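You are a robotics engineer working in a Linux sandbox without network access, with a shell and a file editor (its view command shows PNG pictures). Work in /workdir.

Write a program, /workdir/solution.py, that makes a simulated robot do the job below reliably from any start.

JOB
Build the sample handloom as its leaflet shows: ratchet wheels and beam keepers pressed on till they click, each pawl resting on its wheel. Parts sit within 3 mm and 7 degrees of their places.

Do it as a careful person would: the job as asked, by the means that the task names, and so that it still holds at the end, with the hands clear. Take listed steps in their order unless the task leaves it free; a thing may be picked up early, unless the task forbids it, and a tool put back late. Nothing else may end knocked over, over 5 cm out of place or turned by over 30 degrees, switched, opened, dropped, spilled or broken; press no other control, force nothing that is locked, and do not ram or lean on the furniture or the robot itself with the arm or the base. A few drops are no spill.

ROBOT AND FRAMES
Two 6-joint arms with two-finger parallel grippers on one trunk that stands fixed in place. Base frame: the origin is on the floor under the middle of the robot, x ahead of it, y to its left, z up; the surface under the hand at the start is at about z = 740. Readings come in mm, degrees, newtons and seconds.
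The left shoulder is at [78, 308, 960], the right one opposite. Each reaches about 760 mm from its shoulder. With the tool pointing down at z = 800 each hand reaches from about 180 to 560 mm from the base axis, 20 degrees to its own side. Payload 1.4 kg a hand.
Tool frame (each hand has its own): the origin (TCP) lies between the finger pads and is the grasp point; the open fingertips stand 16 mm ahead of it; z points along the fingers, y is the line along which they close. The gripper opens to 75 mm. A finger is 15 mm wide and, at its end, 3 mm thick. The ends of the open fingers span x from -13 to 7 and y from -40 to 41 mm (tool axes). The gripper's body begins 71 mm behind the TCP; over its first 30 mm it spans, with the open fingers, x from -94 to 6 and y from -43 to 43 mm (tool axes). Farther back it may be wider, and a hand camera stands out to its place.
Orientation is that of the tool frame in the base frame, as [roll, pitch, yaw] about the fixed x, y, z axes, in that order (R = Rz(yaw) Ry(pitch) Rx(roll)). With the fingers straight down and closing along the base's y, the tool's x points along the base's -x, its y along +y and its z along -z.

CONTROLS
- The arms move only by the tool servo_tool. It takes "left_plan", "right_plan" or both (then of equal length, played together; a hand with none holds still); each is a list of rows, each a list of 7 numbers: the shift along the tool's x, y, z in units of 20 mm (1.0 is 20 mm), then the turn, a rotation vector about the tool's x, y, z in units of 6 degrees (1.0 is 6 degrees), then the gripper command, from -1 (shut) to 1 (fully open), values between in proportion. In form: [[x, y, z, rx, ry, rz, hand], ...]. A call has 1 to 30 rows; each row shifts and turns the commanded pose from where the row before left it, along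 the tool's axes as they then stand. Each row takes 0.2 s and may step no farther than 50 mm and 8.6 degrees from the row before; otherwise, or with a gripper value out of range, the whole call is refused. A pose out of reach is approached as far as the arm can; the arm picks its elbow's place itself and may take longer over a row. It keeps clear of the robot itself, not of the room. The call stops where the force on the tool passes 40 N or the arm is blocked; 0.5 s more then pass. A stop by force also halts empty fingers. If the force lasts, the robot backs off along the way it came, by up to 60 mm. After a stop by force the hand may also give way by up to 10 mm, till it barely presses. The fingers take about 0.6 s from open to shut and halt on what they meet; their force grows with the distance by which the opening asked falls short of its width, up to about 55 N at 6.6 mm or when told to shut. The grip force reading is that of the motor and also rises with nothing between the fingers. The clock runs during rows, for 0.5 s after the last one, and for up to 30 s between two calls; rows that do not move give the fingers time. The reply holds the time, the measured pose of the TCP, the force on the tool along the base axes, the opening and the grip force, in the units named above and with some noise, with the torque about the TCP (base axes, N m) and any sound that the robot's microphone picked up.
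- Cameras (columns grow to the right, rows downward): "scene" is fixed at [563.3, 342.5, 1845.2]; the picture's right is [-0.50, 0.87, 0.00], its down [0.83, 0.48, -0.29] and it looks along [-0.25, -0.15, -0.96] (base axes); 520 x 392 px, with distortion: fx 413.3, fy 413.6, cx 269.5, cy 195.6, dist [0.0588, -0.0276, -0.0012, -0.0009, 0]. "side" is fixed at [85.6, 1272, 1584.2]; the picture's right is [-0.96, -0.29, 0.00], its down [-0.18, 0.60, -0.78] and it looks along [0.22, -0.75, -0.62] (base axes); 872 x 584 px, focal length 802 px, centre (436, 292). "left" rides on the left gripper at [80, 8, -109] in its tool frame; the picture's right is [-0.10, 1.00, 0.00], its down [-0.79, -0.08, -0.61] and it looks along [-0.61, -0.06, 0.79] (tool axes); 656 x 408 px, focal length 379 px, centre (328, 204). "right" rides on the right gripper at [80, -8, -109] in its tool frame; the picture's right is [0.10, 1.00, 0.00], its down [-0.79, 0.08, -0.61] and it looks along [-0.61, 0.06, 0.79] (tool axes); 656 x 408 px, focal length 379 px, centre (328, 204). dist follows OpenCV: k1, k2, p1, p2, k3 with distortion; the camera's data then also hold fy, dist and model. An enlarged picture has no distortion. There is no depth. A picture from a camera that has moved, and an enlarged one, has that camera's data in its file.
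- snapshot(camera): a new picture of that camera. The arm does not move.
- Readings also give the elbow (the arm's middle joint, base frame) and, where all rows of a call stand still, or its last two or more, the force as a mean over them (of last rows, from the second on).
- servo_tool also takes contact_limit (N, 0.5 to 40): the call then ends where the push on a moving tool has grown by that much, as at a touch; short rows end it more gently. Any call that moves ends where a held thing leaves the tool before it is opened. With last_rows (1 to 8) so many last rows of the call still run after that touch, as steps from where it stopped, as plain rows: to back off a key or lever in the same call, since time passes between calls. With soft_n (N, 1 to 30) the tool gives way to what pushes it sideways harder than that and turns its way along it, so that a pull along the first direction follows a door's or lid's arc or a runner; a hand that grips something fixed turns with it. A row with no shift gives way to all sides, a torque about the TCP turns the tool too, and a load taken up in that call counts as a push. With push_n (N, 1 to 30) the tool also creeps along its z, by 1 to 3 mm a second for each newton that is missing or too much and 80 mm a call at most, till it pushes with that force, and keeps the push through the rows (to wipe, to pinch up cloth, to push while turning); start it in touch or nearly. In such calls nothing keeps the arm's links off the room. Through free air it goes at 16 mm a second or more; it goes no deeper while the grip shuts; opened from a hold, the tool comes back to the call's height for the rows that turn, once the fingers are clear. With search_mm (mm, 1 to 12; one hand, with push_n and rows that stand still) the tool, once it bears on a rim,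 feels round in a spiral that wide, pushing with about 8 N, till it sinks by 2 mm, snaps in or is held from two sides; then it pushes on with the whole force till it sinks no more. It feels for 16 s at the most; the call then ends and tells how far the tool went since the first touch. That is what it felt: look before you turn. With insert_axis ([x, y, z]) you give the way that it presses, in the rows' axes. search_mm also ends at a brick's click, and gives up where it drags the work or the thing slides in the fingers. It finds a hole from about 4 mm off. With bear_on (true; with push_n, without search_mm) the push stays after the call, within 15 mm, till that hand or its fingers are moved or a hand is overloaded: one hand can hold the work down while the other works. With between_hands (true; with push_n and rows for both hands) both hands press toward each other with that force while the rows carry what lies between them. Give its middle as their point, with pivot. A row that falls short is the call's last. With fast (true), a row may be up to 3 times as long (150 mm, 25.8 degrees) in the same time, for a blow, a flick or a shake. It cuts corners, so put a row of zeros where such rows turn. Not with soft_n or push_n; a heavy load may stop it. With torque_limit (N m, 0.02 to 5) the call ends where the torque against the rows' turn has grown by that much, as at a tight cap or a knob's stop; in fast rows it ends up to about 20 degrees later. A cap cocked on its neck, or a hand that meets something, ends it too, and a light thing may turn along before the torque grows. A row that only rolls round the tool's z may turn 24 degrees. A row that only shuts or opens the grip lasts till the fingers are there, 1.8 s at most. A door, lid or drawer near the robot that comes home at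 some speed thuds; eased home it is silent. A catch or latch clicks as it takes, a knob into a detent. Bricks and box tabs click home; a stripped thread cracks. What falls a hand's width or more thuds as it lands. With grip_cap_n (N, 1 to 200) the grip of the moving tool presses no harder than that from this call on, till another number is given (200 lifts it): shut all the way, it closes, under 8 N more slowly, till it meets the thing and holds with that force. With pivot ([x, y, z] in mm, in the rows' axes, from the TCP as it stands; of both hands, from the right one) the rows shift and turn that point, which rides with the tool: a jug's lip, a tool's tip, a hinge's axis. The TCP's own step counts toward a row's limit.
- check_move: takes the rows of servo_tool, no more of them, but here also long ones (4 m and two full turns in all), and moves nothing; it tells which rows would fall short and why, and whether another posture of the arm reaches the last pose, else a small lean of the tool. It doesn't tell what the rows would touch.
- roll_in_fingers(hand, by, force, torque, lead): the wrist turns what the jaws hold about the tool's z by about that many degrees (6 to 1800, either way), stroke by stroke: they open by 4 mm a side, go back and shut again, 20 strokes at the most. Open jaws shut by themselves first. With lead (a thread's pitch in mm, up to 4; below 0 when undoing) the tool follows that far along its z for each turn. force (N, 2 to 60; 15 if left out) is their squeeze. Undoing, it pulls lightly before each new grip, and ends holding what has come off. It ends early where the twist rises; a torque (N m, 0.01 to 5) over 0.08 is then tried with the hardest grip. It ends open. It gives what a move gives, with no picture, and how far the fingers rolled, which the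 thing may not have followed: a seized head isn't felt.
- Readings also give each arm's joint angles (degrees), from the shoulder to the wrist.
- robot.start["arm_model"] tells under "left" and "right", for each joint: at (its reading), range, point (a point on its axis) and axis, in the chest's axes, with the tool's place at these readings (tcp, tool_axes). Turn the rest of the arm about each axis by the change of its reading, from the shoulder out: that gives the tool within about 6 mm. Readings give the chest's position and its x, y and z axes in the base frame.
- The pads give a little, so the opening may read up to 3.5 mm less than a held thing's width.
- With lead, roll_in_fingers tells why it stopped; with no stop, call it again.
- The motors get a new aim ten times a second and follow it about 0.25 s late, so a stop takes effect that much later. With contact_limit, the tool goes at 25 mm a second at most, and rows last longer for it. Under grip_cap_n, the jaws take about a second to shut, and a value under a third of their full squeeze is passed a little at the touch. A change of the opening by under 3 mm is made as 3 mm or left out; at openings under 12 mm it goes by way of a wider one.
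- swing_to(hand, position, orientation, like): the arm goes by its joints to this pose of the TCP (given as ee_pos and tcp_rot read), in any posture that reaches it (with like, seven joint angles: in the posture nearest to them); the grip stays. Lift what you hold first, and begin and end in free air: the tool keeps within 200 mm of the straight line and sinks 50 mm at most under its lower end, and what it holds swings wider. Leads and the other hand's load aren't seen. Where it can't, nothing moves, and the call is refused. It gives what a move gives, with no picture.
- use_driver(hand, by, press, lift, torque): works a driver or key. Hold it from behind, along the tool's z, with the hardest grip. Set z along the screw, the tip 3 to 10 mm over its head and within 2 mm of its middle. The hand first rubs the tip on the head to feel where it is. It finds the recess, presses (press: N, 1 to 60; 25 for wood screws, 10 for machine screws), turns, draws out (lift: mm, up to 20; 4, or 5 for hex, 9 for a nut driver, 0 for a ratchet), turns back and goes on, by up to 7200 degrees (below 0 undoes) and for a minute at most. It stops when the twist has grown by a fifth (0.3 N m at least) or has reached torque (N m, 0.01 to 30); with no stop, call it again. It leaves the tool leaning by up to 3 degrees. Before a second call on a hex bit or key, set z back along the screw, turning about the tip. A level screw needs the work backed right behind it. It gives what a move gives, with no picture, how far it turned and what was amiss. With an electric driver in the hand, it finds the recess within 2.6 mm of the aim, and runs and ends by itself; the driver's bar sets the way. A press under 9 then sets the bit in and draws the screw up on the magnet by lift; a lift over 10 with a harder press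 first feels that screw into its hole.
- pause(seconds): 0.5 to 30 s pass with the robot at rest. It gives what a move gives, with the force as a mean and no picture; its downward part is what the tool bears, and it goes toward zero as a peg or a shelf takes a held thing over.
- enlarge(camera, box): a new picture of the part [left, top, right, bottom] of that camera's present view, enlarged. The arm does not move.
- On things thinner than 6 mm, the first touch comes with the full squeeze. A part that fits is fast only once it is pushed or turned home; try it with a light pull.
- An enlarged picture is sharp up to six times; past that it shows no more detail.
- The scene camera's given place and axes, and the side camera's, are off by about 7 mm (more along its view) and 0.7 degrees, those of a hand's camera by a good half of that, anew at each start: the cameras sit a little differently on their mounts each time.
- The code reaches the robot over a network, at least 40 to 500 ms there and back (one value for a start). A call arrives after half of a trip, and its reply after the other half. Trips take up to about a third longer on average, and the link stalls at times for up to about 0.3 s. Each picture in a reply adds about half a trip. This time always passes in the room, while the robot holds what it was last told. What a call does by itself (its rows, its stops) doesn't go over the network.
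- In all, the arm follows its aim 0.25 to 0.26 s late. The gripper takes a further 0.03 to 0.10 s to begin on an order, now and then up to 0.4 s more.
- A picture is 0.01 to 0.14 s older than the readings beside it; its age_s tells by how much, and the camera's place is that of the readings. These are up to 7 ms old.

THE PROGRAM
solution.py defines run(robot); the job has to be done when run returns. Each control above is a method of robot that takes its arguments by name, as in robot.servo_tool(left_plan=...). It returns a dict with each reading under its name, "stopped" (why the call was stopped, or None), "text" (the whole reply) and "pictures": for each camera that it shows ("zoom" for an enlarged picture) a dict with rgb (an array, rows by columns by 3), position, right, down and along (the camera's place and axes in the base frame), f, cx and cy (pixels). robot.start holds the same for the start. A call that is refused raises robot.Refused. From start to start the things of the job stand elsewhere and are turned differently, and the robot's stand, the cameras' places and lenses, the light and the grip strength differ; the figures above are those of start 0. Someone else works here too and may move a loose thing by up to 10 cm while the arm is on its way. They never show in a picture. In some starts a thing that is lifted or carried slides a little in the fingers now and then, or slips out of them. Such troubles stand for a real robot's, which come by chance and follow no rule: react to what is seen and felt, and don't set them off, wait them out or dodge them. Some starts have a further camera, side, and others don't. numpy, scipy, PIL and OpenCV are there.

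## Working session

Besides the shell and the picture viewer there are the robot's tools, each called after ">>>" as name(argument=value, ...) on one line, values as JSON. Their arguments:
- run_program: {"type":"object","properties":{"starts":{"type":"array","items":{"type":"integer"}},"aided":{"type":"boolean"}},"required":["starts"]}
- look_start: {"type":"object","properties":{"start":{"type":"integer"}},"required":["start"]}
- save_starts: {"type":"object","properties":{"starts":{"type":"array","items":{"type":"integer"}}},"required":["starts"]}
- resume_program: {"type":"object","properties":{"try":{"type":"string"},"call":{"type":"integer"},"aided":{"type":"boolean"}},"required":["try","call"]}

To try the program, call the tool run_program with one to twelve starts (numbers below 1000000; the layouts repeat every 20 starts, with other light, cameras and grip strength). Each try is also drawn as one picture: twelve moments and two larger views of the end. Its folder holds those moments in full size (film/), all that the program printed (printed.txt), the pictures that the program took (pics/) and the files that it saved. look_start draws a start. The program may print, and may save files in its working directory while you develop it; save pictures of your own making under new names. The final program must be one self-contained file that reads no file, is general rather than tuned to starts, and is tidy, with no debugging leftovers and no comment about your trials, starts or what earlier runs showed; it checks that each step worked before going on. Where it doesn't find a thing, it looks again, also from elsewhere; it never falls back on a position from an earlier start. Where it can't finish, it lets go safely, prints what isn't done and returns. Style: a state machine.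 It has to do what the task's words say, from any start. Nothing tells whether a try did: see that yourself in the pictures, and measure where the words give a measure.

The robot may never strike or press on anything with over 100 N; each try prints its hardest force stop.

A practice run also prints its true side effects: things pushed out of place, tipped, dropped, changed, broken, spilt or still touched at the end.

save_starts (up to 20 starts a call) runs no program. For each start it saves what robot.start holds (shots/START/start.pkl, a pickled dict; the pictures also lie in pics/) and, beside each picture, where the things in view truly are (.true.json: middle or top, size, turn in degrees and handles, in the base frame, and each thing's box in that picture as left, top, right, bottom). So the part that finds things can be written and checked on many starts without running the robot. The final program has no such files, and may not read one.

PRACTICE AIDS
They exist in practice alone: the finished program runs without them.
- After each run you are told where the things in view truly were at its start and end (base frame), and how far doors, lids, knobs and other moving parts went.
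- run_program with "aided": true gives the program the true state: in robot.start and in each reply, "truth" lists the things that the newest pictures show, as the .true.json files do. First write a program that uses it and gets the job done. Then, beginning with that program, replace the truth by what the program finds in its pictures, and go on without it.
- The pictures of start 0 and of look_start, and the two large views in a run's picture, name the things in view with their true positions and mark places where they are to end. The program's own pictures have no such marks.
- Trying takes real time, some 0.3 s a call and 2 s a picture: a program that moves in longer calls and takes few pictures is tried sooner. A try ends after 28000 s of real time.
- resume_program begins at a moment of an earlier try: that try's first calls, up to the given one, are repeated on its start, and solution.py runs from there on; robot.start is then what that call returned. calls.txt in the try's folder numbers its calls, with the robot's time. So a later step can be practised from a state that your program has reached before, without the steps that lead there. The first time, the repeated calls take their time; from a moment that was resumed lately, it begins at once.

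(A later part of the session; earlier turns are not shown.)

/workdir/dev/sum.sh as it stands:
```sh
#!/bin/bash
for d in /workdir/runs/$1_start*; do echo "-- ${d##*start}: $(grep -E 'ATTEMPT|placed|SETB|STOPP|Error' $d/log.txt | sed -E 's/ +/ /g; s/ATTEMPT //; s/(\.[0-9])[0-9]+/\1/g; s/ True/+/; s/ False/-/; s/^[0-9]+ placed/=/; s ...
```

>>> run_program(starts=[160,163,165,168,169,171,172,173,174,176,178,179])

```text
start 160: the program ran to its end; ended at 2249 s after 1498 calls; force stops 0; side effects: none; picture: runs/056_start160/film.png
truly, at the start (base frame, mm): loom base middle [345.0, 172.0, 751.0], turned -89.0 degrees; pinned loom side middle [328.0, 560.0, 801.0], turned 3.0 degrees; cross rail middle [330.0, 512.0, 771.0], turned 3.0 degrees; cloth beam middle [358.0, -59.0, 772.0], turned -93.0 degrees; pawl middle [380.0, -223.0, 751.0], turned -3.0 degrees; heddle post middle [215.0, 397.0, 804.0], turned -87.0 degrees; plain loom side middle [325.0, 614.0, 801.0], turned 3.0 degrees; cross rail middle [333.0, 470.0, 771.0], turned 3.0 degrees; warp beam middle [355.0, -123.0, 772.0], turned -93.0 degrees; pawl middle [458.0, -227.0, 751.0], turned -3.0 degrees; heddle post middle [459.0, 411.0, 804.0], turned -87.0 degrees; heddle middle [335.0, 428.0, 794.0], turned 3.0 degrees; sample shuttle middle [352.0, -171.0, 755.0], turned -93.0 degrees; beam keeper middle [201.0, -278.0, 760.0], turned 171.0 degrees; beam keeper middle [312.0, -267.0, 764.0], turned -3.0 degrees; beam keeper middle [356.0, -289.0, 765.0], turned -3.0 degrees
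truly, at the end (base frame, mm): loom base middle [346.0, 172.0, 751.0], turned -89.0 degrees; pinned loom side middle [251.0, 170.0, 800.0], turned -89.0 degrees; cross rail middle [343.0, 300.0, 814.0], turned 1.0 degrees; cloth beam middle [345.0, 257.0, 803.0], turned -89.0 degrees; pawl middle [244.0, 235.0, 831.0], turned 91.0 degrees; heddle post middle [410.0, 173.0, 800.0], turned -89.0 degrees; plain loom side middle [431.0, 173.0, 800.0], turned -89.0 degrees; cross rail middle [348.0, 44.0, 814.0], turned 1.0 degrees; warp beam middle [348.0, 87.0, 803.0], turned -89.0 degrees; pawl middle [246.0, 105.0, 831.0], turned -89.0 degrees; heddle post middle [282.0, 171.0, 800.0], turned 91.0 degrees; heddle middle [345.0, 171.0, 830.0], turned 1.0 degrees; sample shuttle middle [346.0, 207.0, 851.0], turned -89.0 degrees; beam keeper middle [429.0, 258.0, 826.0], turned 92.0 degrees; beam keeper middle [263.0, 85.0, 826.0], turned 91.0 degrees; beam keeper middle [259.0, 255.0, 826.0], turned 92.0 degrees
Setback: the keeper is not where it was.
Setback: the keeper is not where it was.
The loom is built.

start 163: the program ran to its end; ended at 2315 s after 1500 calls; force stops 0; side effects: none; picture: runs/056_start163/film.png
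truly, at the start (base frame, mm): loom base middle [343.0, 245.0, 751.0], turned -175.0 degrees; pinned loom side middle [336.0, 660.0, 801.0], turned -9.0 degrees; cross rail middle [328.0, 612.0, 771.0], turned -9.0 degrees; cloth beam middle [375.0, 45.0, 772.0], turned -98.0 degrees; pawl middle [384.0, -120.0, 751.0], turned -8.0 degrees; heddle post middle [190.0, 526.0, 804.0], turned -99.0 degrees; plain loom side middle [345.0, 713.0, 801.0], turned -9.0 degrees; cross rail middle [321.0, 571.0, 771.0], turned -9.0 degrees; warp beam middle [367.0, -18.0, 772.0], turned -98.0 degrees; pawl middle [462.0, -130.0, 751.0], turned -8.0 degrees; heddle post middle [431.0, 486.0, 804.0], turned -99.0 degrees; heddle middle [314.0, 530.0, 794.0], turned -9.0 degrees; sample shuttle middle [360.0, -66.0, 755.0], turned -98.0 degrees; beam keeper middle [243.0, -149.0, 764.0], turned -8.0 degrees; beam keeper middle [313.0, -158.0, 764.0], turned -8.0 degrees; beam keeper middle [382.0, -168.0, 764.0], turned -8.0 degrees
truly, at the end (base frame, mm): loom base middle [343.0, 245.0, 751.0], turned -175.0 degrees; pinned loom side middle [352.0, 151.0, 800.0], turned 5.0 degrees; cross rail middle [216.0, 233.0, 814.0], turned -85.0 degrees; cloth beam middle [258.0, 238.0, 803.0], turned 5.0 degrees; pawl middle [288.0, 138.0, 830.0], turned -175.0 degrees; heddle post middle [338.0, 309.0, 800.0], turned 5.0 degrees; plain loom side middle [336.0, 330.0, 800.0], turned 5.0 degrees; cross rail middle [471.0, 256.0, 814.0], turned 95.0 degrees; warp beam middle [428.0, 253.0, 803.0], turned 5.0 degrees; pawl middle [417.0, 151.0, 831.0], turned 5.0 degrees; heddle post middle [349.0, 182.0, 800.0], turned -175.0 degrees; heddle middle [343.0, 245.0, 830.0], turned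 -85.0 degrees; sample shuttle middle [309.0, 242.0, 851.0], turned -175.0 degrees; beam keeper middle [267.0, 153.0, 826.0], turned 5.0 degrees; beam keeper middle [436.0, 168.0, 826.0], turned 6.0 degrees; beam keeper middle [251.0, 322.0, 826.0], turned 6.0 degrees
Setback: the keeper is not where it was.
The loom is built.

start 165: the program ran to its end; ended at 2231 s after 1631 calls; force stops 0; side effects: none; picture: runs/056_start165/film.png
truly, at the start (base frame, mm): loom base middle [482.0, 307.0, 751.0], turned -89.0 degrees; pinned loom side middle [438.0, 687.0, 801.0], turned 2.0 degrees; cross rail middle [440.0, 639.0, 771.0], turned 2.0 degrees; cloth beam middle [423.0, 69.0, 772.0], turned -92.0 degrees; pawl middle [447.0, -94.0, 751.0], turned -2.0 degrees; heddle post middle [322.0, 527.0, 804.0], turned -88.0 degrees; plain loom side middle [436.0, 741.0, 801.0], turned 2.0 degrees; cross rail middle [441.0, 597.0, 771.0], turned 2.0 degrees; warp beam middle [421.0, 5.0, 772.0], turned -92.0 degrees; pawl middle [525.0, -96.0, 751.0], turned -2.0 degrees; heddle post middle [565.0, 535.0, 804.0], turned -88.0 degrees; heddle middle [443.0, 555.0, 794.0], turned 2.0 degrees; sample shuttle middle [418.0, -42.0, 755.0], turned -92.0 degrees; beam keeper middle [310.0, -137.0, 764.0], turned -2.0 degrees; beam keeper middle [380.0, -139.0, 764.0], turned -2.0 degrees; beam keeper middle [450.0, -142.0, 764.0], turned -2.0 degrees
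truly, at the end (base frame, mm): loom base middle [390.0, 304.0, 751.0], turned -86.0 degrees; pinned loom side middle [295.0, 298.0, 800.0], turned -86.0 degrees; cross rail middle [381.0, 431.0, 814.0], turned 4.0 degrees; cloth beam middle [385.0, 389.0, 803.0], turned -86.0 degrees; pawl middle [285.0, 362.0, 831.0], turned 94.0 degrees; heddle post middle [454.0, 308.0, 800.0], turned -87.0 degrees; plain loom side middle [475.0, 310.0, 800.0], turned -86.0 degrees; cross rail middle [398.0, 176.0, 814.0], turned 4.0 degrees; warp beam middle [396.0, 219.0, 803.0], turned -86.0 degrees; pawl middle [294.0, 233.0, 830.0], turned -86.0 degrees; heddle post middle [326.0, 299.0, 800.0], turned 94.0 degrees; heddle middle [390.0, 303.0, 830.0], turned 4.0 degrees; sample shuttle middle [386.0, 339.0, 851.0], turned -86.0 degrees; beam keeper middle [299.0, 383.0, 826.0], turned 93.0 degrees; beam keeper middle [310.0, 214.0, 826.0], turned -83.0 degrees; beam keeper middle [469.0, 394.0, 826.0], turned -87.0 degrees
The loom is built.

start 168: the program ran to its end; ended at 1158 s after 839 calls; force stops 0; side effects: sampler wheel1 is still touched; picture: runs/056_start168/film.png
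truly, at the start (base frame, mm): loom base middle [413.0, 201.0, 751.0], turned -174.0 degrees; pinned loom side middle [352.0, 565.0, 801.0], turned 1.0 degrees; cross rail middle [353.0, 517.0, 771.0], turned 1.0 degrees; cloth beam middle [370.0, -25.0, 772.0], turned -92.0 degrees; pawl middle [395.0, -188.0, 751.0], turned -2.0 degrees; heddle post middle [233.0, 406.0, 804.0], turned -89.0 degrees; plain loom side middle [350.0, 619.0, 801.0], turned 1.0 degrees; cross rail middle [354.0, 475.0, 771.0], turned 1.0 degrees; warp beam middle [368.0, -89.0, 772.0], turned -92.0 degrees; pawl middle [473.0, -190.0, 751.0], turned -2.0 degrees; heddle post middle [477.0, 412.0, 804.0], turned -89.0 degrees; heddle middle [355.0, 433.0, 794.0], turned 1.0 degrees; sample shuttle middle [366.0, -137.0, 755.0], turned -92.0 degrees; beam keeper middle [258.0, -231.0, 764.0], turned -2.0 degrees; beam keeper middle [328.0, -234.0, 764.0], turned -2.0 degrees; beam keeper middle [560.0, -247.0, 747.0], turned -93.0 degrees
truly, at the end (base frame, mm): loom base middle [390.0, 201.0, 751.0], turned -178.0 degrees; pinned loom side middle [393.0, 107.0, 800.0], turned 2.0 degrees; cross rail middle [262.0, 197.0, 814.0], turned -88.0 degrees; cloth beam middle [305.0, 201.0, 803.0], turned 2.0 degrees; pawl middle [395.0, -188.0, 751.0], turned -2.0 degrees; heddle post middle [388.0, 266.0, 800.0], turned 2.0 degrees; plain loom side middle [387.0, 287.0, 801.0], turned 2.0 degrees; cross rail middle [517.0, 206.0, 814.0], turned 92.0 degrees; warp beam middle [475.0, 205.0, 803.0], turned 2.0 degrees; pawl middle [473.0, -190.0, 751.0], turned -2.0 degrees; heddle post middle [392.0, 138.0, 800.0], turned -178.0 degrees; heddle middle [355.0, 433.0, 794.0], turned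 1.0 degrees; sample shuttle middle [366.0, -137.0, 755.0], turned -92.0 degrees; beam keeper middle [258.0, -231.0, 764.0], turned -2.0 degrees; beam keeper middle [328.0, -234.0, 764.0], turned -2.0 degrees; beam keeper middle [560.0, -247.0, 747.0], turned -93.0 degrees
Setback: out of reach.
Setback: out of reach.
Setback: out of reach.
Setback: out of reach.
Setback: out of reach.
Setback: out of reach.
Setback: out of reach.

start 169: the program ran to its end; ended at 2732 s after 1626 calls; force stops 0; side effects: none; picture: runs/056_start169/film.png
truly, at the start (base frame, mm): loom base middle [421.0, 214.0, 751.0], turned -86.0 degrees; pinned loom side middle [387.0, 605.0, 801.0], turned -3.0 degrees; cross rail middle [385.0, 557.0, 771.0], turned -3.0 degrees; cloth beam middle [421.0, -21.0, 772.0], turned -90.0 degrees; pawl middle [452.0, -183.0, 751.0], turned 0.0 degrees; heddle post middle [258.0, 454.0, 804.0], turned -93.0 degrees; plain loom side middle [389.0, 659.0, 801.0], turned -3.0 degrees; cross rail middle [383.0, 515.0, 771.0], turned -3.0 degrees; warp beam middle [421.0, -85.0, 772.0], turned -90.0 degrees; pawl middle [530.0, -183.0, 751.0], turned 0.0 degrees; heddle post middle [502.0, 443.0, 804.0], turned -93.0 degrees; heddle middle [381.0, 473.0, 794.0], turned -3.0 degrees; sample shuttle middle [421.0, -133.0, 755.0], turned -90.0 degrees; beam keeper middle [316.0, -232.0, 764.0], turned 0.0 degrees; beam keeper middle [287.0, -86.0, 753.0], turned -46.0 degrees; beam keeper middle [456.0, -231.0, 764.0], turned 0.0 degrees
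truly, at the end (base frame, mm): loom base middle [422.0, 215.0, 751.0], turned -86.0 degrees; pinned loom side middle [327.0, 208.0, 800.0], turned -86.0 degrees; cross rail middle [413.0, 342.0, 814.0], turned 4.0 degrees; cloth beam middle [417.0, 299.0, 803.0], turned -86.0 degrees; pawl middle [316.0, 272.0, 831.0], turned 94.0 degrees; heddle post middle [486.0, 219.0, 800.0], turned -86.0 degrees; plain loom side middle [507.0, 220.0, 800.0], turned -86.0 degrees; cross rail middle [430.0, 87.0, 814.0], turned 4.0 degrees; warp beam middle [428.0, 130.0, 803.0], turned -86.0 degrees; pawl middle [326.0, 143.0, 830.0], turned -86.0 degrees; heddle post middle [359.0, 210.0, 800.0], turned 94.0 degrees; heddle middle [423.0, 214.0, 830.0], turned 4.0 degrees; sample shuttle middle [420.0, 249.0, 851.0], turned -86.0 degrees; beam keeper middle [331.0, 294.0, 826.0], turned 94.0 degrees; beam keeper middle [343.0, 124.0, 826.0], turned 94.0 degrees; beam keeper middle [501.0, 305.0, 826.0], turned -85.0 degrees
Setback: the keeper is not where it was.
The loom is built.

start 171: the program ran to its end; ended at 2576 s after 1713 calls; force stops 0; side effects: none; picture: runs/056_start171/film.png
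truly, at the start (base frame, mm): loom base middle [536.0, 208.0, 751.0], turned -88.0 degrees; pinned loom side middle [462.0, 611.0, 801.0], turned 10.0 degrees; cross rail middle [470.0, 564.0, 771.0], turned 10.0 degrees; cloth beam middle [483.0, -12.0, 772.0], turned -90.0 degrees; pawl middle [513.0, -174.0, 751.0], turned 0.0 degrees; heddle post middle [368.0, 437.0, 804.0], turned -80.0 degrees; plain loom side middle [453.0, 665.0, 801.0], turned 10.0 degrees; cross rail middle [477.0, 523.0, 771.0], turned 10.0 degrees; warp beam middle [482.0, -76.0, 772.0], turned -90.0 degrees; pawl middle [591.0, -174.0, 751.0], turned 0.0 degrees; heddle post middle [609.0, 478.0, 804.0], turned -80.0 degrees; heddle middle [484.0, 481.0, 794.0], turned 10.0 degrees; sample shuttle middle [482.0, -124.0, 755.0], turned -90.0 degrees; beam keeper middle [377.0, -222.0, 764.0], turned 0.0 degrees; beam keeper middle [447.0, -222.0, 764.0], turned 0.0 degrees; beam keeper middle [629.0, -237.0, 760.0], turned 93.0 degrees
truly, at the end (base frame, mm): loom base middle [418.0, 205.0, 751.0], turned -87.0 degrees; pinned loom side middle [323.0, 201.0, 800.0], turned -87.0 degrees; cross rail middle [411.0, 333.0, 814.0], turned 3.0 degrees; cloth beam middle [414.0, 290.0, 803.0], turned -87.0 degrees; pawl middle [312.0, 265.0, 831.0], turned 93.0 degrees; heddle post middle [482.0, 208.0, 800.0], turned -87.0 degrees; plain loom side middle [503.0, 209.0, 800.0], turned -87.0 degrees; cross rail middle [424.0, 77.0, 814.0], turned 3.0 degrees; warp beam middle [422.0, 120.0, 803.0], turned -87.0 degrees; pawl middle [321.0, 135.0, 830.0], turned -88.0 degrees; heddle post middle [354.0, 202.0, 800.0], turned 93.0 degrees; heddle middle [418.0, 206.0, 830.0], turned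 3.0 degrees; sample shuttle middle [417.0, 240.0, 851.0], turned -87.0 degrees; beam keeper middle [329.0, 286.0, 826.0], turned 93.0 degrees; beam keeper middle [337.0, 116.0, 826.0], turned 93.0 degrees; beam keeper middle [499.0, 294.0, 826.0], turned -88.0 degrees
Setback: the keeper is not where it was.
Setback: the keeper is not where it was.
The loom is built.

start 172: the program ran to its end; ended at 2492 s after 1879 calls; force stops 0; side effects: none; picture: runs/056_start172/film.png
truly, at the start (base frame, mm): loom base middle [341.0, 250.0, 751.0], turned -178.0 degrees; pinned loom side middle [305.0, 628.0, 801.0], turned 4.0 degrees; cross rail middle [308.0, 581.0, 771.0], turned 4.0 degrees; cloth beam middle [356.0, 41.0, 772.0], turned -93.0 degrees; pawl middle [378.0, -122.0, 751.0], turned -3.0 degrees; heddle post middle [193.0, 465.0, 804.0], turned -86.0 degrees; plain loom side middle [301.0, 682.0, 801.0], turned 4.0 degrees; cross rail middle [310.0, 539.0, 771.0], turned 4.0 degrees; warp beam middle [353.0, -22.0, 772.0], turned -93.0 degrees; pawl middle [456.0, -126.0, 751.0], turned -3.0 degrees; heddle post middle [436.0, 480.0, 804.0], turned -86.0 degrees; heddle middle [313.0, 497.0, 794.0], turned 4.0 degrees; sample shuttle middle [350.0, -70.0, 755.0], turned -93.0 degrees; beam keeper middle [212.0, -51.0, 753.0], turned -176.0 degrees; beam keeper middle [309.0, -166.0, 764.0], turned -3.0 degrees; beam keeper middle [379.0, -170.0, 764.0], turned -3.0 degrees
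truly, at the end (base frame, mm): loom base middle [341.0, 251.0, 751.0], turned -178.0 degrees; pinned loom side middle [345.0, 155.0, 800.0], turned 2.0 degrees; cross rail middle [213.0, 245.0, 814.0], turned -88.0 degrees; cloth beam middle [255.0, 247.0, 803.0], turned 2.0 degrees; pawl middle [280.0, 147.0, 830.0], turned -178.0 degrees; heddle post middle [339.0, 314.0, 800.0], turned 2.0 degrees; plain loom side middle [337.0, 336.0, 800.0], turned 2.0 degrees; cross rail middle [469.0, 256.0, 814.0], turned 92.0 degrees; warp beam middle [425.0, 254.0, 803.0], turned 2.0 degrees; pawl middle [410.0, 152.0, 831.0], turned 2.0 degrees; heddle post middle [344.0, 187.0, 800.0], turned -178.0 degrees; heddle middle [341.0, 250.0, 830.0], turned 92.0 degrees; sample shuttle middle [306.0, 248.0, 851.0], turned 2.0 degrees; beam keeper middle [259.0, 162.0, 826.0], turned -178.0 degrees; beam keeper middle [429.0, 169.0, 826.0], turned 3.0 degrees; beam keeper middle [252.0, 332.0, 826.0], turned -179.0 degrees
Setback: the keeper is not where it was.
The loom is built.

start 173: the program ran to its end; ended at 2572 s after 1459 calls; force stops 0; side effects: none; picture: runs/056_start173/film.png
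truly, at the start (base frame, mm): loom base middle [418.0, 177.0, 751.0], turned -88.0 degrees; pinned loom side middle [455.0, 554.0, 801.0], turned 1.0 degrees; cross rail middle [456.0, 506.0, 771.0], turned 1.0 degrees; cloth beam middle [405.0, -57.0, 772.0], turned -88.0 degrees; pawl middle [443.0, -217.0, 751.0], turned 2.0 degrees; heddle post middle [335.0, 397.0, 804.0], turned -89.0 degrees; plain loom side middle [455.0, 608.0, 801.0], turned 1.0 degrees; cross rail middle [456.0, 464.0, 771.0], turned 1.0 degrees; warp beam middle [408.0, -121.0, 772.0], turned -88.0 degrees; pawl middle [520.0, -214.0, 751.0], turned 2.0 degrees; heddle post middle [579.0, 399.0, 804.0], turned -89.0 degrees; heddle middle [457.0, 422.0, 794.0], turned 1.0 degrees; sample shuttle middle [409.0, -169.0, 755.0], turned -88.0 degrees; beam keeper middle [309.0, -271.0, 764.0], turned 2.0 degrees; beam keeper middle [379.0, -268.0, 764.0], turned 2.0 degrees; beam keeper middle [449.0, -265.0, 764.0], turned 2.0 degrees
truly, at the end (base frame, mm): loom base middle [420.0, 176.0, 751.0], turned -88.0 degrees; pinned loom side middle [325.0, 173.0, 800.0], turned -88.0 degrees; cross rail middle [415.0, 304.0, 814.0], turned 2.0 degrees; cloth beam middle [417.0, 261.0, 803.0], turned -88.0 degrees; pawl middle [316.0, 238.0, 830.0], turned 92.0 degrees; heddle post middle [484.0, 178.0, 800.0], turned -88.0 degrees; plain loom side middle [505.0, 179.0, 800.0], turned -88.0 degrees; cross rail middle [423.0, 48.0, 814.0], turned 2.0 degrees; warp beam middle [423.0, 91.0, 803.0], turned -88.0 degrees; pawl middle [322.0, 108.0, 831.0], turned -88.0 degrees; heddle post middle [355.0, 174.0, 800.0], turned 92.0 degrees; heddle middle [419.0, 176.0, 830.0], turned 2.0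 degrees; sample shuttle middle [419.0, 211.0, 851.0], turned -88.0 degrees; beam keeper middle [332.0, 259.0, 826.0], turned 92.0 degrees; beam keeper middle [337.0, 89.0, 826.0], turned 92.0 degrees; beam keeper middle [502.0, 264.0, 826.0], turned -88.0 degrees
Setback: the keeper is not where it was.
The loom is built.

start 174: the program ran to its end; ended at 2454 s after 1703 calls; force stops 0; side effects: none; picture: runs/056_start174/film.png
truly, at the start (base frame, mm): loom base middle [421.0, 236.0, 751.0], turned 166.0 degrees; pinned loom side middle [419.0, 654.0, 801.0], turned 2.0 degrees; cross rail middle [421.0, 606.0, 771.0], turned 2.0 degrees; cloth beam middle [414.0, 28.0, 772.0], turned -85.0 degrees; pawl middle [458.0, -131.0, 751.0], turned 5.0 degrees; heddle post middle [303.0, 494.0, 804.0], turned -88.0 degrees; plain loom side middle [417.0, 708.0, 801.0], turned 2.0 degrees; cross rail middle [422.0, 564.0, 771.0], turned 2.0 degrees; warp beam middle [419.0, -36.0, 772.0], turned -85.0 degrees; pawl middle [535.0, -124.0, 751.0], turned 5.0 degrees; heddle post middle [546.0, 502.0, 804.0], turned -88.0 degrees; heddle middle [424.0, 522.0, 794.0], turned 2.0 degrees; sample shuttle middle [423.0, -84.0, 755.0], turned -85.0 degrees; beam keeper middle [326.0, -190.0, 764.0], turned 5.0 degrees; beam keeper middle [283.0, -7.0, 753.0], turned 18.0 degrees; beam keeper middle [465.0, -178.0, 764.0], turned 5.0 degrees
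truly, at the end (base frame, mm): loom base middle [381.0, 234.0, 751.0], turned 170.0 degrees; pinned loom side middle [366.0, 140.0, 800.0], turned -9.0 degrees; cross rail middle [255.0, 255.0, 814.0], turned -100.0 degrees; cloth beam middle [298.0, 249.0, 803.0], turned -10.0 degrees; pawl middle [301.0, 146.0, 830.0], turned 170.0 degrees; heddle post middle [392.0, 298.0, 800.0], turned -9.0 degrees; plain loom side middle [396.0, 318.0, 800.0], turned -10.0 degrees; cross rail middle [508.0, 213.0, 814.0], turned 80.0 degrees; warp beam middle [465.0, 221.0, 803.0], turned -10.0 degrees; pawl middle [429.0, 124.0, 831.0], turned -10.0 degrees; heddle post middle [371.0, 171.0, 800.0], turned 170.0 degrees; heddle middle [382.0, 234.0, 830.0], turned -100.0 degrees; sample shuttle middle [347.0, 240.0, 851.0], turned 170.0 degrees; beam keeper middle [284.0, 164.0, 826.0], turned 170.0 degrees; beam keeper middle [451.0, 136.0, 826.0], turned 170.0 degrees; beam keeper middle [312.0, 332.0, 826.0], turned 171.0 degrees
Setback: the pinned side is not where it was.
Setback: the keeper is not where it was.
Setback: the shuttle is not where it was.
The loom is built.

start 176: the program ran to its end; ended at 1760 s after 1066 calls; force stops 0; side effects: none; picture: runs/056_start176/film.png
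truly, at the start (base frame, mm): loom base middle [490.0, 195.0, 751.0], turned -12.0 degrees; pinned loom side middle [498.0, 578.0, 801.0], turned -6.0 degrees; cross rail middle [493.0, 530.0, 771.0], turned -6.0 degrees; cloth beam middle [467.0, -21.0, 772.0], turned -90.0 degrees; pawl middle [496.0, -183.0, 751.0], turned 0.0 degrees; heddle post middle [360.0, 436.0, 804.0], turned -96.0 degrees; plain loom side middle [503.0, 632.0, 801.0], turned -6.0 degrees; cross rail middle [488.0, 489.0, 771.0], turned -6.0 degrees; warp beam middle [466.0, -85.0, 772.0], turned -90.0 degrees; pawl middle [574.0, -183.0, 751.0], turned 0.0 degrees; heddle post middle [603.0, 410.0, 804.0], turned -96.0 degrees; heddle middle [484.0, 447.0, 794.0], turned -6.0 degrees; sample shuttle middle [466.0, -133.0, 755.0], turned -90.0 degrees; beam keeper middle [360.0, -230.0, 764.0], turned 0.0 degrees; beam keeper middle [430.0, -231.0, 764.0], turned 0.0 degrees; beam keeper middle [339.0, -64.0, 753.0], turned -30.0 degrees
truly, at the end (base frame, mm): loom base middle [408.0, 191.0, 751.0], turned -11.0 degrees; pinned loom side middle [389.0, 98.0, 800.0], turned -11.0 degrees; cross rail middle [282.0, 216.0, 814.0], turned 79.0 degrees; cloth beam middle [324.0, 210.0, 803.0], turned -11.0 degrees; pawl middle [496.0, -183.0, 751.0], turned 0.0 degrees; heddle post middle [420.0, 254.0, 800.0], turned -11.0 degrees; plain loom side middle [424.0, 275.0, 801.0], turned -11.0 degrees; cross rail middle [533.0, 166.0, 814.0], turned 79.0 degrees; warp beam middle [492.0, 176.0, 803.0], turned -11.0 degrees; pawl middle [574.0, -183.0, 751.0], turned 0.0 degrees; heddle post middle [395.0, 129.0, 800.0], turned 169.0 degrees; heddle middle [484.0, 447.0, 794.0], turned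 -6.0 degrees; sample shuttle middle [466.0, -133.0, 755.0], turned -90.0 degrees; beam keeper middle [360.0, -230.0, 764.0], turned 0.0 degrees; beam keeper middle [430.0, -230.0, 764.0], turned 0.0 degrees; beam keeper middle [339.0, -64.0, 753.0], turned -30.0 degrees
Setback: there is no way to bring the wheel to its place.
Setback: there is no way to bring the wheel to its place.
Setback: there is no way to bring the wheel to its place.
Setback: there is no way to bring the wheel to its place.
Setback: there is no way to bring the wheel to its place.
Setback: the wheel is not to be found.
Setback: the wheel is not to be found.

start 178: the program ran to its end; ended at 3482 s after 1652 calls; force stops 0; side effects: none; picture: runs/056_start178/film.png
truly, at the start (base frame, mm): loom base middle [333.0, 317.0, 751.0], turned -83.0 degrees; pinned loom side middle [360.0, 712.0, 801.0], turned -2.0 degrees; cross rail middle [359.0, 664.0, 771.0], turned -2.0 degrees; cloth beam middle [329.0, 85.0, 772.0], turned -88.0 degrees; pawl middle [365.0, -76.0, 751.0], turned 2.0 degrees; heddle post middle [234.0, 559.0, 804.0], turned -92.0 degrees; plain loom side middle [362.0, 766.0, 801.0], turned -2.0 degrees; cross rail middle [358.0, 622.0, 771.0], turned -2.0 degrees; warp beam middle [331.0, 21.0, 772.0], turned -88.0 degrees; pawl middle [442.0, -74.0, 751.0], turned 2.0 degrees; heddle post middle [478.0, 552.0, 804.0], turned -92.0 degrees; heddle middle [356.0, 580.0, 794.0], turned -2.0 degrees; sample shuttle middle [332.0, -27.0, 755.0], turned -88.0 degrees; beam keeper middle [198.0, -139.0, 759.0], turned 0.0 degrees; beam keeper middle [300.0, -126.0, 764.0], turned 2.0 degrees; beam keeper middle [370.0, -124.0, 764.0], turned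 2.0 degrees
truly, at the end (base frame, mm): loom base middle [332.0, 317.0, 751.0], turned -83.0 degrees; pinned loom side middle [427.0, 328.0, 800.0], turned 97.0 degrees; cross rail middle [348.0, 190.0, 814.0], turned 7.0 degrees; cloth beam middle [342.0, 233.0, 803.0], turned -64.0 degrees; pawl middle [365.0, -77.0, 751.0], turned 2.0 degrees; heddle post middle [269.0, 309.0, 800.0], turned 97.0 degrees; plain loom side middle [247.0, 307.0, 801.0], turned 97.0 degrees; cross rail middle [317.0, 444.0, 814.0], turned 7.0 degrees; warp beam middle [320.0, 401.0, 803.0], turned -83.0 degrees; pawl middle [442.0, -74.0, 751.0], turned 2.0 degrees; heddle post middle [396.0, 325.0, 800.0], turned -83.0 degrees; heddle middle [356.0, 580.0, 794.0], turned -2.0 degrees; sample shuttle middle [332.0, -28.0, 755.0], turned -88.0 degrees; beam keeper middle [197.0, -140.0, 756.0], turned 1.0 degrees; beam keeper middle [300.0, -127.0, 764.0], turned 2.0 degrees; beam keeper middle [370.0, -125.0, 764.0], turned 2.0 degrees
Setback: the keeper is not where it was.
Setback: the keeper is not where it was.
Setback: the keeper is not where it was.
Setback: the keeper is not to be found.
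Setback: the keeper is not to be found.
Setback: the keeper is not to be found.
Setback: the keeper is not to be found.

start 179: the program ran to its end; ended at 2993 s after 1699 calls; force stops 0; side effects: none; picture: runs/056_start179/film.png
truly, at the start (base frame, mm): loom base middle [401.0, 161.0, 751.0], turned -91.0 degrees; pinned loom side middle [345.0, 552.0, 801.0], turned 0.0 degrees; cross rail middle [345.0, 504.0, 771.0], turned 0.0 degrees; cloth beam middle [314.0, -80.0, 772.0], turned -93.0 degrees; pawl middle [336.0, -243.0, 751.0], turned -3.0 degrees; heddle post middle [224.0, 395.0, 804.0], turned -90.0 degrees; plain loom side middle [345.0, 606.0, 801.0], turned 0.0 degrees; cross rail middle [346.0, 462.0, 771.0], turned 0.0 degrees; warp beam middle [311.0, -144.0, 772.0], turned -93.0 degrees; pawl middle [414.0, -248.0, 751.0], turned -3.0 degrees; heddle post middle [468.0, 396.0, 804.0], turned -90.0 degrees; heddle middle [346.0, 420.0, 794.0], turned 0.0 degrees; sample shuttle middle [308.0, -192.0, 755.0], turned -93.0 degrees; beam keeper middle [198.0, -284.0, 764.0], turned -3.0 degrees; beam keeper middle [268.0, -288.0, 764.0], turned -3.0 degrees; beam keeper middle [176.0, -62.0, 753.0], turned 174.0 degrees
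truly, at the end (base frame, mm): loom base middle [402.0, 161.0, 751.0], turned -91.0 degrees; pinned loom side middle [307.0, 162.0, 800.0], turned -91.0 degrees; cross rail middle [403.0, 289.0, 814.0], turned -1.0 degrees; cloth beam middle [404.0, 246.0, 803.0], turned -91.0 degrees; pawl middle [302.0, 228.0, 831.0], turned 89.0 degrees; heddle post middle [466.0, 160.0, 800.0], turned -91.0 degrees; plain loom side middle [487.0, 160.0, 800.0], turned -91.0 degrees; cross rail middle [399.0, 33.0, 814.0], turned -1.0 degrees; warp beam middle [401.0, 76.0, 803.0], turned -91.0 degrees; pawl middle [301.0, 98.0, 830.0], turned -91.0 degrees; heddle post middle [338.0, 162.0, 800.0], turned 89.0 degrees; heddle middle [402.0, 161.0, 830.0], turned -1.0 degrees; sample shuttle middle [403.0, 196.0, 851.0], turned 89.0 degrees; beam keeper middle [318.0, 247.0, 826.0], turned -92.0 degrees; beam keeper middle [315.0, 77.0, 826.0], turned 89.0 degrees; beam keeper middle [485.0, 75.0, 826.0], turned 89.0 degrees
Setback: the keeper is not where it was.
Setback: the keeper is not where it was.
The loom is built.
```

```bash
cd /workdir; bash dev/sum.sh 056 520; grep -E "==|SETB|PLAN|EFFORT|ATTEMPT" runs/056_start168/log.txt | tail -50 | cut -c1-170
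```

```text
-- 160: 106 plain+= 0.2 0.4;163 pinned+= 0.5 0.3;227 post+= 0.5 0.5;310 post+= 0.5 0.3;358 rail+= 1.0 0.2;423 rail+= 1.5 2.3;481 cloth+= 0.5 0.0;539 warp+= 1.8 0.1;615 wheel+= 1.7 1.0;714 wheel+= 0.8 1.6;748 SETBACK the keeper is not where it was;866 keeper+= 0.9 1.4;943 keeper+= 1.0 1.7;977 SETBACK the keeper is not where it was;1073 keeper+= 1.2 0.9;1158 keeper+= 0.4 1.7;1260 pawl+= 0.7 2.8;1337 pawl+= 1.2 3.4;1405 heddle+= 0.8 0.3;1456 shuttle+= 0.3 2.2;
-- 163: 131 plain+= 0.5 0.2;215 pinned+= 0.6 0.1;280 post+= 1.6 1.0;343 post+= 0.4 0.2;404 rail+= 0.5 0.3;462 rail+= 1.0 0.9;516 cloth+= 1.6 0.5;572 warp+= 0.8 0.2;646 wheel+= 3.0 1.2;738 wheel+= 2.3 1.0;816 keeper+= 0.5 1.2;888 keeper+= 0.9 1.8;994 keeper+= 0.9 1.2;1034 SETBACK the keeper is not where it was;1177 keeper+= 0.6 0.6;1267 pawl+= 1.7 1.7;1339 pawl+= 0.8 3.0;1406 heddle+= 0.4 0.4;1458 shuttle+= 1.2 1.6;
-- 165: 132 plain+= 0.4 0.4;219 pinned+= 0.3 0.1;288 post+= 0.5 0.4;371 post+= 0.4 0.3;438 rail+= 1.4 0.2;500 rail+= 1.0 1.3;557 cloth+= 1.0 0.1;612 warp+= 0.9 0.0;683 wheel+= 1.3 4.5;783 wheel+= 2.3 2.1;866 keeper+= 0.8 1.5;956 keeper-;986 keeper+= 0.7 3.1;1100 keeper+= 0.5 0.7;1208 keeper+= 1.0 1.0;1312 pawl+= 1.0 3.0;1384 pawl+= 0.9 3.4;1491 heddle-;1539 heddle+= 0.6 0.2;1588 shuttle+= 0.9 2.6;
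-- 168: 141 plain+= 0.8 0.3;199 pinned+= 0.9 0.1;256 post+= 1.0 0.8;311 post+= 0.3 0.7;373 rail+= 2.1 2.2;468 rail-;521 rail-;553 rail+= 1.5 1.1;605 cloth+= 1.4 0.6;661 warp+= 0.6 0.1;731 wheel+= 2.7 1.2;791 SETBACK out of reach;799 SETBACK out of reach;807 SETBACK out of reach;815 SETBACK out of reach;823 SETBACK out of reach;831 SETBACK out of reach;839 SETBACK out of reach;
-- 169: 135 plain+= 0.6 0.1;191 pinned+= 0.7 0.5;294 post-;332 post+= 0.9 2.9;457 post+= 1.4 0.9;525 rail+= 1.0 0.3;580 rail+= 1.6 2.0;636 cloth+= 0.9 0.1;695 warp+= 0.5 0.2;771 wheel+= 1.3 0.4;858 wheel+= 2.1 2.9;961 keeper+= 0.6 1.4;997 SETBACK the keeper is not where it was;1081 keeper+= 1.0 2.2;1193 keeper+= 0.8 1.9;1298 keeper+= 0.9 2.7;1394 pawl+= 1.1 2.6;1461 pawl+= 1.0 2.3;1529 heddle+= 2.0 0.4;1582 shuttle+= 0.8 0.2;
-- 171: 142 plain+= 0.8 0.1;254 pinned+= 1.1 0.4;332 post+= 1.4 0.7;455 post-;515 post+= 1.0 0.4;573 rail+= 0.7 0.4;628 rail+= 1.4 1.9;687 cloth+= 1.1 0.2;746 warp+= 1.3 0.1;815 wheel+= 0.9 0.9;906 wheel+= 1.9 2.4;1024 keeper+= 0.7 1.3;1096 keeper+= 0.3 0.5;1133 SETBACK the keeper is not where it was;1234 keeper+= 1.8 0.7;1269 SETBACK the keeper is not where it was;1380 keeper+= 1.0 2.5;1479 pawl+= 1.2 2.4;1549 pawl+= 0.6 3.2;1614 heddle+= 0.7 0.3;1670 shuttle+= 0.9 0.7;
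-- 172: 80 plain+= 1.1 0.3;150 pinned+= 1.1 0.1;206 post+= 0.8 0.5;266 post+= 0.2 0.9;322 rail+= 1.1 1.0;399 rail+= 0.7 0.0;448 cloth+= 0.7 0.2;504 warp+= 0.7 0.1;575 wheel+= 2.2 2.4;662 wheel+= 2.9 2.2;703 SETBACK the keeper is not where it was;793 keeper+= 0.4 1.3;871 keeper+= 1.0 1.4;966 keeper+= 1.5 1.6;1065 keeper+= 1.5 1.2;1159 pawl+= 0.8 1.7;1227 pawl+= 0.9 3.4;1289 heddle-;1374 heddle-;1469 heddle-;1540 heddle-;1636 heddle-;1723 heddle-;1778 heddle+= 2.0 0.8;1834 shuttle+= 0.9 0.3;
-- 173: 108 plain+= 1.3 0.3;164 pinned+= 1.0 0.3;228 post+= 0.9 0.5;315 post+= 0.5 0.4;387 rail+= 1.4 1.5;448 rail+= 0.6 0.1;498 cloth+= 0.5 0.3;555 warp+= 0.4 0.2;628 wheel+= 0.6 4.9;737 wheel+= 2.6 2.6;850 keeper+= 1.1 1.9;924 keeper+= 0.9 1.3;1030 keeper+= 1.1 1.7;1073 SETBACK the keeper is not where it was;1125 keeper+= 1.1 2.1;1227 pawl+= 0.7 2.8;1299 pawl+= 0.2 3.2;1355 heddle+= 3.6 1.3;1418 shuttle+= 0.9 1.7;
-- 174: 179 plain-;234 plain+= 0.3 0.3;244 SETBACK the pinned is not where it was;332 pinned+= 0.7 0.1;390 post+= 0.8 0.1;448 post+= 0.7 0.1;509 rail+= 1.2 0.9;564 rail+= 0.6 0.6;617 cloth+= 1.0 0.7;673 warp+= 1.0 0.1;744 wheel+= 2.8 2.0;842 wheel+= 2.8 1.5;941 keeper-;965 keeper+= 0.8 0.5;1001 SETBACK the keeper is not where it was;1119 keeper+= 0.6 1.6;1229 keeper+= 0.5 1.8;1335 keeper+= 1.0 1.6;1431 pawl+= 0.6 1.6;1503 pawl+= 1.4 2.9;1576 heddle+= 0.9 0.7;1586 SETBACK the shuttle is not where it was;1656 shuttle+= 1.3 1
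-- 176: 188 plain+= 0.8 0.2;264 pinned+= 0.3 0.1;325 post+= 0.6 0.6;393 post+= 0.4 0.3;450 rail+= 0.9 0.3;512 rail+= 1.9 1.3;565 cloth+= 1.1 0.6;621 warp+= 1.4 0.1;697 wheel+= 2.2 1.8;726 SETBACK there is no way to bring the wheel to its place;742 SETBACK there is no way to bring the wheel to its place;758 SETBACK there is no way to bring the wheel to its place;837 SETBACK there is no way to bring the wheel to its place;914 SETBACK there is no way to bring the wheel to its place;990 SETBACK the wheel is not to be found;106
-- 178: 99 plain+= 0.6 0.1;204 pinned+= 0.6 0.3;290 post+= 0.9 0.7;356 post+= 0.6 0.8;416 rail+= 0.7 0.3;472 rail+= 0.5 0.1;547 cloth+= 1.3 0.5;626 warp+= 1.7 0.3;704 wheel+= 2.2 3.1;799 wheel+= 1.6 2.6;830 SETBACK the keeper is not where it was;861 SETBACK the keeper is not where it was;1024 SETBACK the keeper is not where it was;1185 SETBACK the keeper is not to be found;1341 SETBACK the keeper is not to be found;1500 SETBACK the keeper is not to be found;1652 SETBACK the keeper is not to be found;
-- 179: 93 plain+= 0.8 0.5;153 pinned+= 0.4 0.1;220 post+= 0.1 0.2;300 post+= 0.2 0.4;357 rail+= 0.4 0.5;414 rail+= 1.4 1.5;471 cloth+= 1.4 0.3;527 warp+= 0.4 0.4;604 wheel+= 1.4 0.5;698 wheel+= 2.9 2.4;826 keeper-;857 keeper+= 1.3 0.9;935 keeper+= 0.8 2.0;968 SETBACK the keeper is not where it was;1073 keeper+= 3.0 2.1;1111 SETBACK the keeper is not where it was;1264 keeper-;1353 keeper-= 0.5 2.0;1461 pawl+= 0.3 1.9;1537 pawl+= 0.6 2.9;1606 heddle+= 0.5 0.3;1657 shuttle+= 0.6 1.5;
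781 == grasp wheel clock 1101 real 1175
789 == weigh wheel clock 1111 real 1180
790 == plan wheel clock 1111 real 1181
790    PLAN wheel inf []
790 == put_back wheel clock 1111 real 1183
790 == put_down wheel clock 1111 real 1183
791    SETBACK out of reach
791 == recover wheel clock 1118 real 1187
798 == weigh wheel clock 1122 real 1191
799 == plan wheel clock 1122 real 1192
799    PLAN wheel inf []
799 == put_back wheel clock 1122 real 1194
799 == put_down wheel clock 1122 real 1195
799    SETBACK out of reach
799 == recover wheel clock 1122 real 1195
806 == weigh wheel clock 1128 real 1202
807 == plan wheel clock 1128 real 1203
807    PLAN wheel inf []
807 == put_back wheel clock 1128 real 1206
807 == put_down wheel clock 1128 real 1207
807    SETBACK out of reach
807 == recover wheel clock 1128 real 1207
814 == weigh wheel clock 1135 real 1215
815 == plan wheel clock 1135 real 1216
815    PLAN wheel inf []
815 == put_back wheel clock 1135 real 1218
815 == put_down wheel clock 1135 real 1219
815    SETBACK out of reach
815 == recover wheel clock 1135 real 1219
822 == weigh wheel clock 1142 real 1226
823 == plan wheel clock 1142 real 1227
823    PLAN wheel inf []
823 == put_back wheel clock 1142 real 1230
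823 == put_down wheel clock 1142 real 1231
823    SETBACK out of reach
823 == recover wheel clock 1142 real 1231
830 == weigh wheel clock 1149 real 1236
831 == plan wheel clock 1149 real 1237
831    PLAN wheel inf []
831 == put_back wheel clock 1149 real 1239
831 == put_down wheel clock 1149 real 1239
831    SETBACK out of reach
831 == recover wheel clock 1149 real 1239
838 == weigh wheel clock 1156 real 1248
839 == plan wheel clock 1156 real 1248
839    PLAN wheel inf []
839 == put_back wheel clock 1156 real 1250
839 == put_down wheel clock 1156 real 1251
839    SETBACK out of reach
839 == recover wheel clock 1156 real 1251
```

```bash
cd /workdir; for s in 168 176; do echo "#### $s"; grep -E "==|SETB|PLAN|EFFORT|ATTEMPT" runs/056_start$s/log.txt | awk '$1<100 || ($1>655 && $1<800)' | grep -vE "== (spot|grasp|weigh|choose|check|release|insert|carry)" | cut -c1-150 | awk 'NR<200' | (grep -v EFFORT; ) | tail -42; grep EFFORT runs/056_start$s/log.txt | awk '{printf "%s:%s%s%s %s %s %s; ", $1,$3,$4,$5,$6,$7,$8}' | cut -c1-1500; echo; done
```

```text
#### 168
70    PLAN warp beam 0.6 [('left', 'place')]
70    PLAN wheel 8.1 [('right', 'pass'), ('left', 'place')]
70    PLAN wheel inf []
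70    PLAN keeper 7.9 [('right', 'put down')]
70    PLAN keeper 7.7 [('right', 'put down')]
70    PLAN keeper 7.6 [('right', 'place')]
70    PLAN keeper 1.4 [('right', 'place')]
70    PLAN pawl 7.5 [('right', 'pass'), ('left', 'place')]
70    PLAN pawl 11.1 [('right', 'pass'), ('left', 'place')]
70    PLAN heddle 0.3 [('left', 'place')]
70    PLAN shuttle 1.9 [('left', 'place')]
70 == plan plain side clock 136 real 528
70    PLAN plain side 0.1 [('left', 'place')]
84 == plan plain side clock 184 real 543
84    PLAN plain side 0.0 [('left', 'place')]
661     ATTEMPT warp beam True
667 == plan wheel clock 910 real 1041
667    PLAN wheel 11.0 [('right', 'pass'), ('left', 'place')]
678 == plan wheel clock 931 real 1055
678    PLAN wheel 9.0 [('right', 'pass'), ('left', 'place')]
678 == offer wheel clock 931 real 1056
696 == plan wheel clock 958 real 1074
696    PLAN wheel 4.0 [('left', 'place')]
731     ATTEMPT wheel True
734 == press wheel clock 1011 real 1122
762 == plan wheel clock 1059 real 1151
762    PLAN wheel 10.9 [('right', 'pass'), ('left', 'place')]
776 == plan wheel clock 1085 real 1165
776    PLAN wheel 10.9 [('right', 'pass'), ('left', 'place')]
776 == offer wheel clock 1085 real 1166
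790 == plan wheel clock 1111 real 1181
790    PLAN wheel inf []
790 == put_back wheel clock 1111 real 1183
790 == put_down wheel clock 1111 real 1183
791    SETBACK out of reach
791 == recover wheel clock 1118 real 1187
799 == plan wheel clock 1122 real 1192
799    PLAN wheel inf []
799 == put_back wheel clock 1122 real 1194
799 == put_down wheel clock 1122 real 1195
799    SETBACK out of reach
799 == recover wheel clock 1122 real 1195
42:[407.5208.] 6 1076.2 ; 42:[407.5208.] -174 2117.3 ; 42:[422.5208.] 6 1004.8 ; 42:[397.5208.] -9 13.9 ; 42:[397.5208.] 171 11.3 ; 42:[397.5208.] 6 1004.5 ; 42:[397.5208.] -174 1003.0 ; 42:[397.5208.] 21 1004.4 ; 42:[397.5208.] -159 1002.9 ; 42:[372.5208.] -9 10.1 ; 42:[372.5208.] 171 1002.8 ; 42:[372.5208.] 6 11.4 ; 42:[372.5208.] -174 1002.8 ; 42:[372.5208.] 21 13.4 ; 42:[372.5208.] -159 1002.8 ; 42:[347.5208.] -9 8.9 ; 42:[347.5208.] 171 1002.6 ; 42:[347.5208.] 6 10.2 ; 42:[347.5208.] -174 1002.8 ; 42:[347.5208.] 21 10.3 ; 42:[347.5208.] -159 1002.8 ; 42:[322.5208.] -9 9.2 ; 42:[322.5208.] 171 1002.8 ; 42:[322.5208.] 6 10.5 ; 42:[322.5208.] -174 1003.3 ; 42:[322.5208.] 21 9.6 ; 42:[322.5208.] -159 1002.8 ; 42:[297.5208.] -9 1000.2 ; 42:[297.5208.] 171 1000.2 ; 42:[297.5208.] 6 1000.3 ; 42:[297.5208.] -174 1000.3 ; 42:[297.5208.] 21 13.2 ; 42:[297.5208.] -159 1007.1 ; 42:[272.5208.] -9 1000.2 ; 42:[272.5208.] 171 1000.2 ; 42:[272.5208.] 6 1000.3 ; 42:[272.5208.] -174 1000.3 ; 70:[384.4208.1]2 81.6  ; 70:[384.4208.1]-178 2118.3  ; 

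#### 176
76    PLAN shuttle 5.2 [('left', 'place')]
76    PLAN plain side inf []
76    PLAN pinned side 59.9 [('left', 'put down')]
76    PLAN post 0.9 [('left', 'place')]
76    PLAN post 2.9 [('left', 'place')]
76    PLAN rail 1.1 [('left', 'place')]
76    PLAN rail 2.1 [('left', 'place')]
76    PLAN cloth beam 0.6 [('left', 'place')]
76    PLAN warp beam 0.8 [('left', 'place')]
76    PLAN wheel 8.3 [('right', 'pass'), ('left', 'place')]
76    PLAN wheel inf []
76    PLAN keeper 7.9 [('right', 'put down')]
76    PLAN keeper 7.7 [('right', 'put down')]
76    PLAN keeper 8.1 [('right', 'put down')]
76    PLAN keeper 1.4 [('right', 'place')]
76    PLAN pawl 7.5 [('right', 'pass'), ('left', 'place')]
76    PLAN pawl 11.0 [('right', 'pass'), ('left', 'place')]
76    PLAN heddle 0.4 [('left', 'place')]
76    PLAN shuttle 5.2 [('left', 'place')]
76 == draw_near  clock 144 real 498
661 == plan wheel clock 1014 real 1150
661    PLAN wheel 3.6 [('left', 'place')]
697     ATTEMPT wheel True
700 == press wheel clock 1068 real 1198
726 == plan wheel clock 1113 real 1222
726    PLAN wheel inf []
726    PLAN wheel inf []
726    SETBACK there is no way to bring the wheel to its place
726 == recover wheel clock 1113 real 1223
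730 == search wheel clock 1119 real 1224
742 == plan wheel clock 1136 real 1266
742    PLAN wheel inf []
742    PLAN wheel inf []
742    SETBACK there is no way to bring the wheel to its place
742 == recover wheel clock 1136 real 1267
746 == search wheel clock 1151 real 1270
758 == plan wheel clock 1169 real 1325
758    PLAN wheel inf []
758    PLAN wheel inf []
758    SETBACK there is no way to bring the wheel to its place
758 == recover wheel clock 1169 real 1325
762 == search wheel clock 1187 real 1329
42:[476.203.]-12 3068.4  ; 42:[476.203.]168 4148.5  ; 42:[491.203.]-12 1000.7  ; 42:[466.203.]-27 1006.1  ; 42:[466.203.]153 1003.9  ; 42:[466.203.]-12 1000.2  ; 42:[466.203.]168 1000.2  ; 42:[466.203.]3 1000.4  ; 42:[466.203.]-177 1000.4  ; 42:[441.203.]-27 1005.5  ; 42:[441.203.]153 1002.8  ; 42:[441.203.]-12 1000.1  ; 42:[441.203.]168 1000.1  ; 42:[441.203.]3 1000.4  ; 42:[441.203.]-177 1000.4  ; 42:[416.203.]-27 1005.5  ; 42:[416.203.]153 1002.5  ; 42:[416.203.]-12 1005.6  ; 42:[416.203.]168 1003.4  ; 42:[416.203.]3 1005.1  ; 42:[416.203.]-177 11.8  ; 42:[391.203.]-27 10.5  ; 42:[391.203.]153 1001.9  ; 42:[391.203.]-12 1004.1  ; 42:[391.203.]168 12.2  ; 42:[391.203.]3 1004.6  ; 42:[391.203.]-177 1003.2  ; 42:[366.203.]3 12.2  ; 42:[366.203.]-177 1002.9  ; 76:[406.7204.5]4 1077.0  ; 76:[406.7204.5]-176 2125.9  ; 76:[396.7204.5]-11 1004.8  ; 76:[396.7204.5]169 13.2  ; 76:[396.7204.5]4 1004.6  ; 76:[396.7204.5]-176 1003.2  ; 76:[396.7204.5]19 1004.5  ; 76:[396.7204.5]-161 1003.0  ; 76:[371.7204.5]4 14.0  ; 76:[371.7204.5]-176 1002.9  ; 104:[397.9201.8]-5 1067.4  ; 104:[397.9201.8]175 1134.7  ; 104:[387.9201.8]-20 10.8  ; 104:[387.9201.8]160 13.6  ; 104:[387.9201.8]-5 1004.6  ; 104:[387.9201.8]175 1003.4  ; 104:[387.9201.8]10 1004.4  ; 104:[387.9201.8]-170 1002.9  ; 127:[394.1198.9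]-11 1066.2  ; 127:[394.1198.9]169 1136.3  ; 
```

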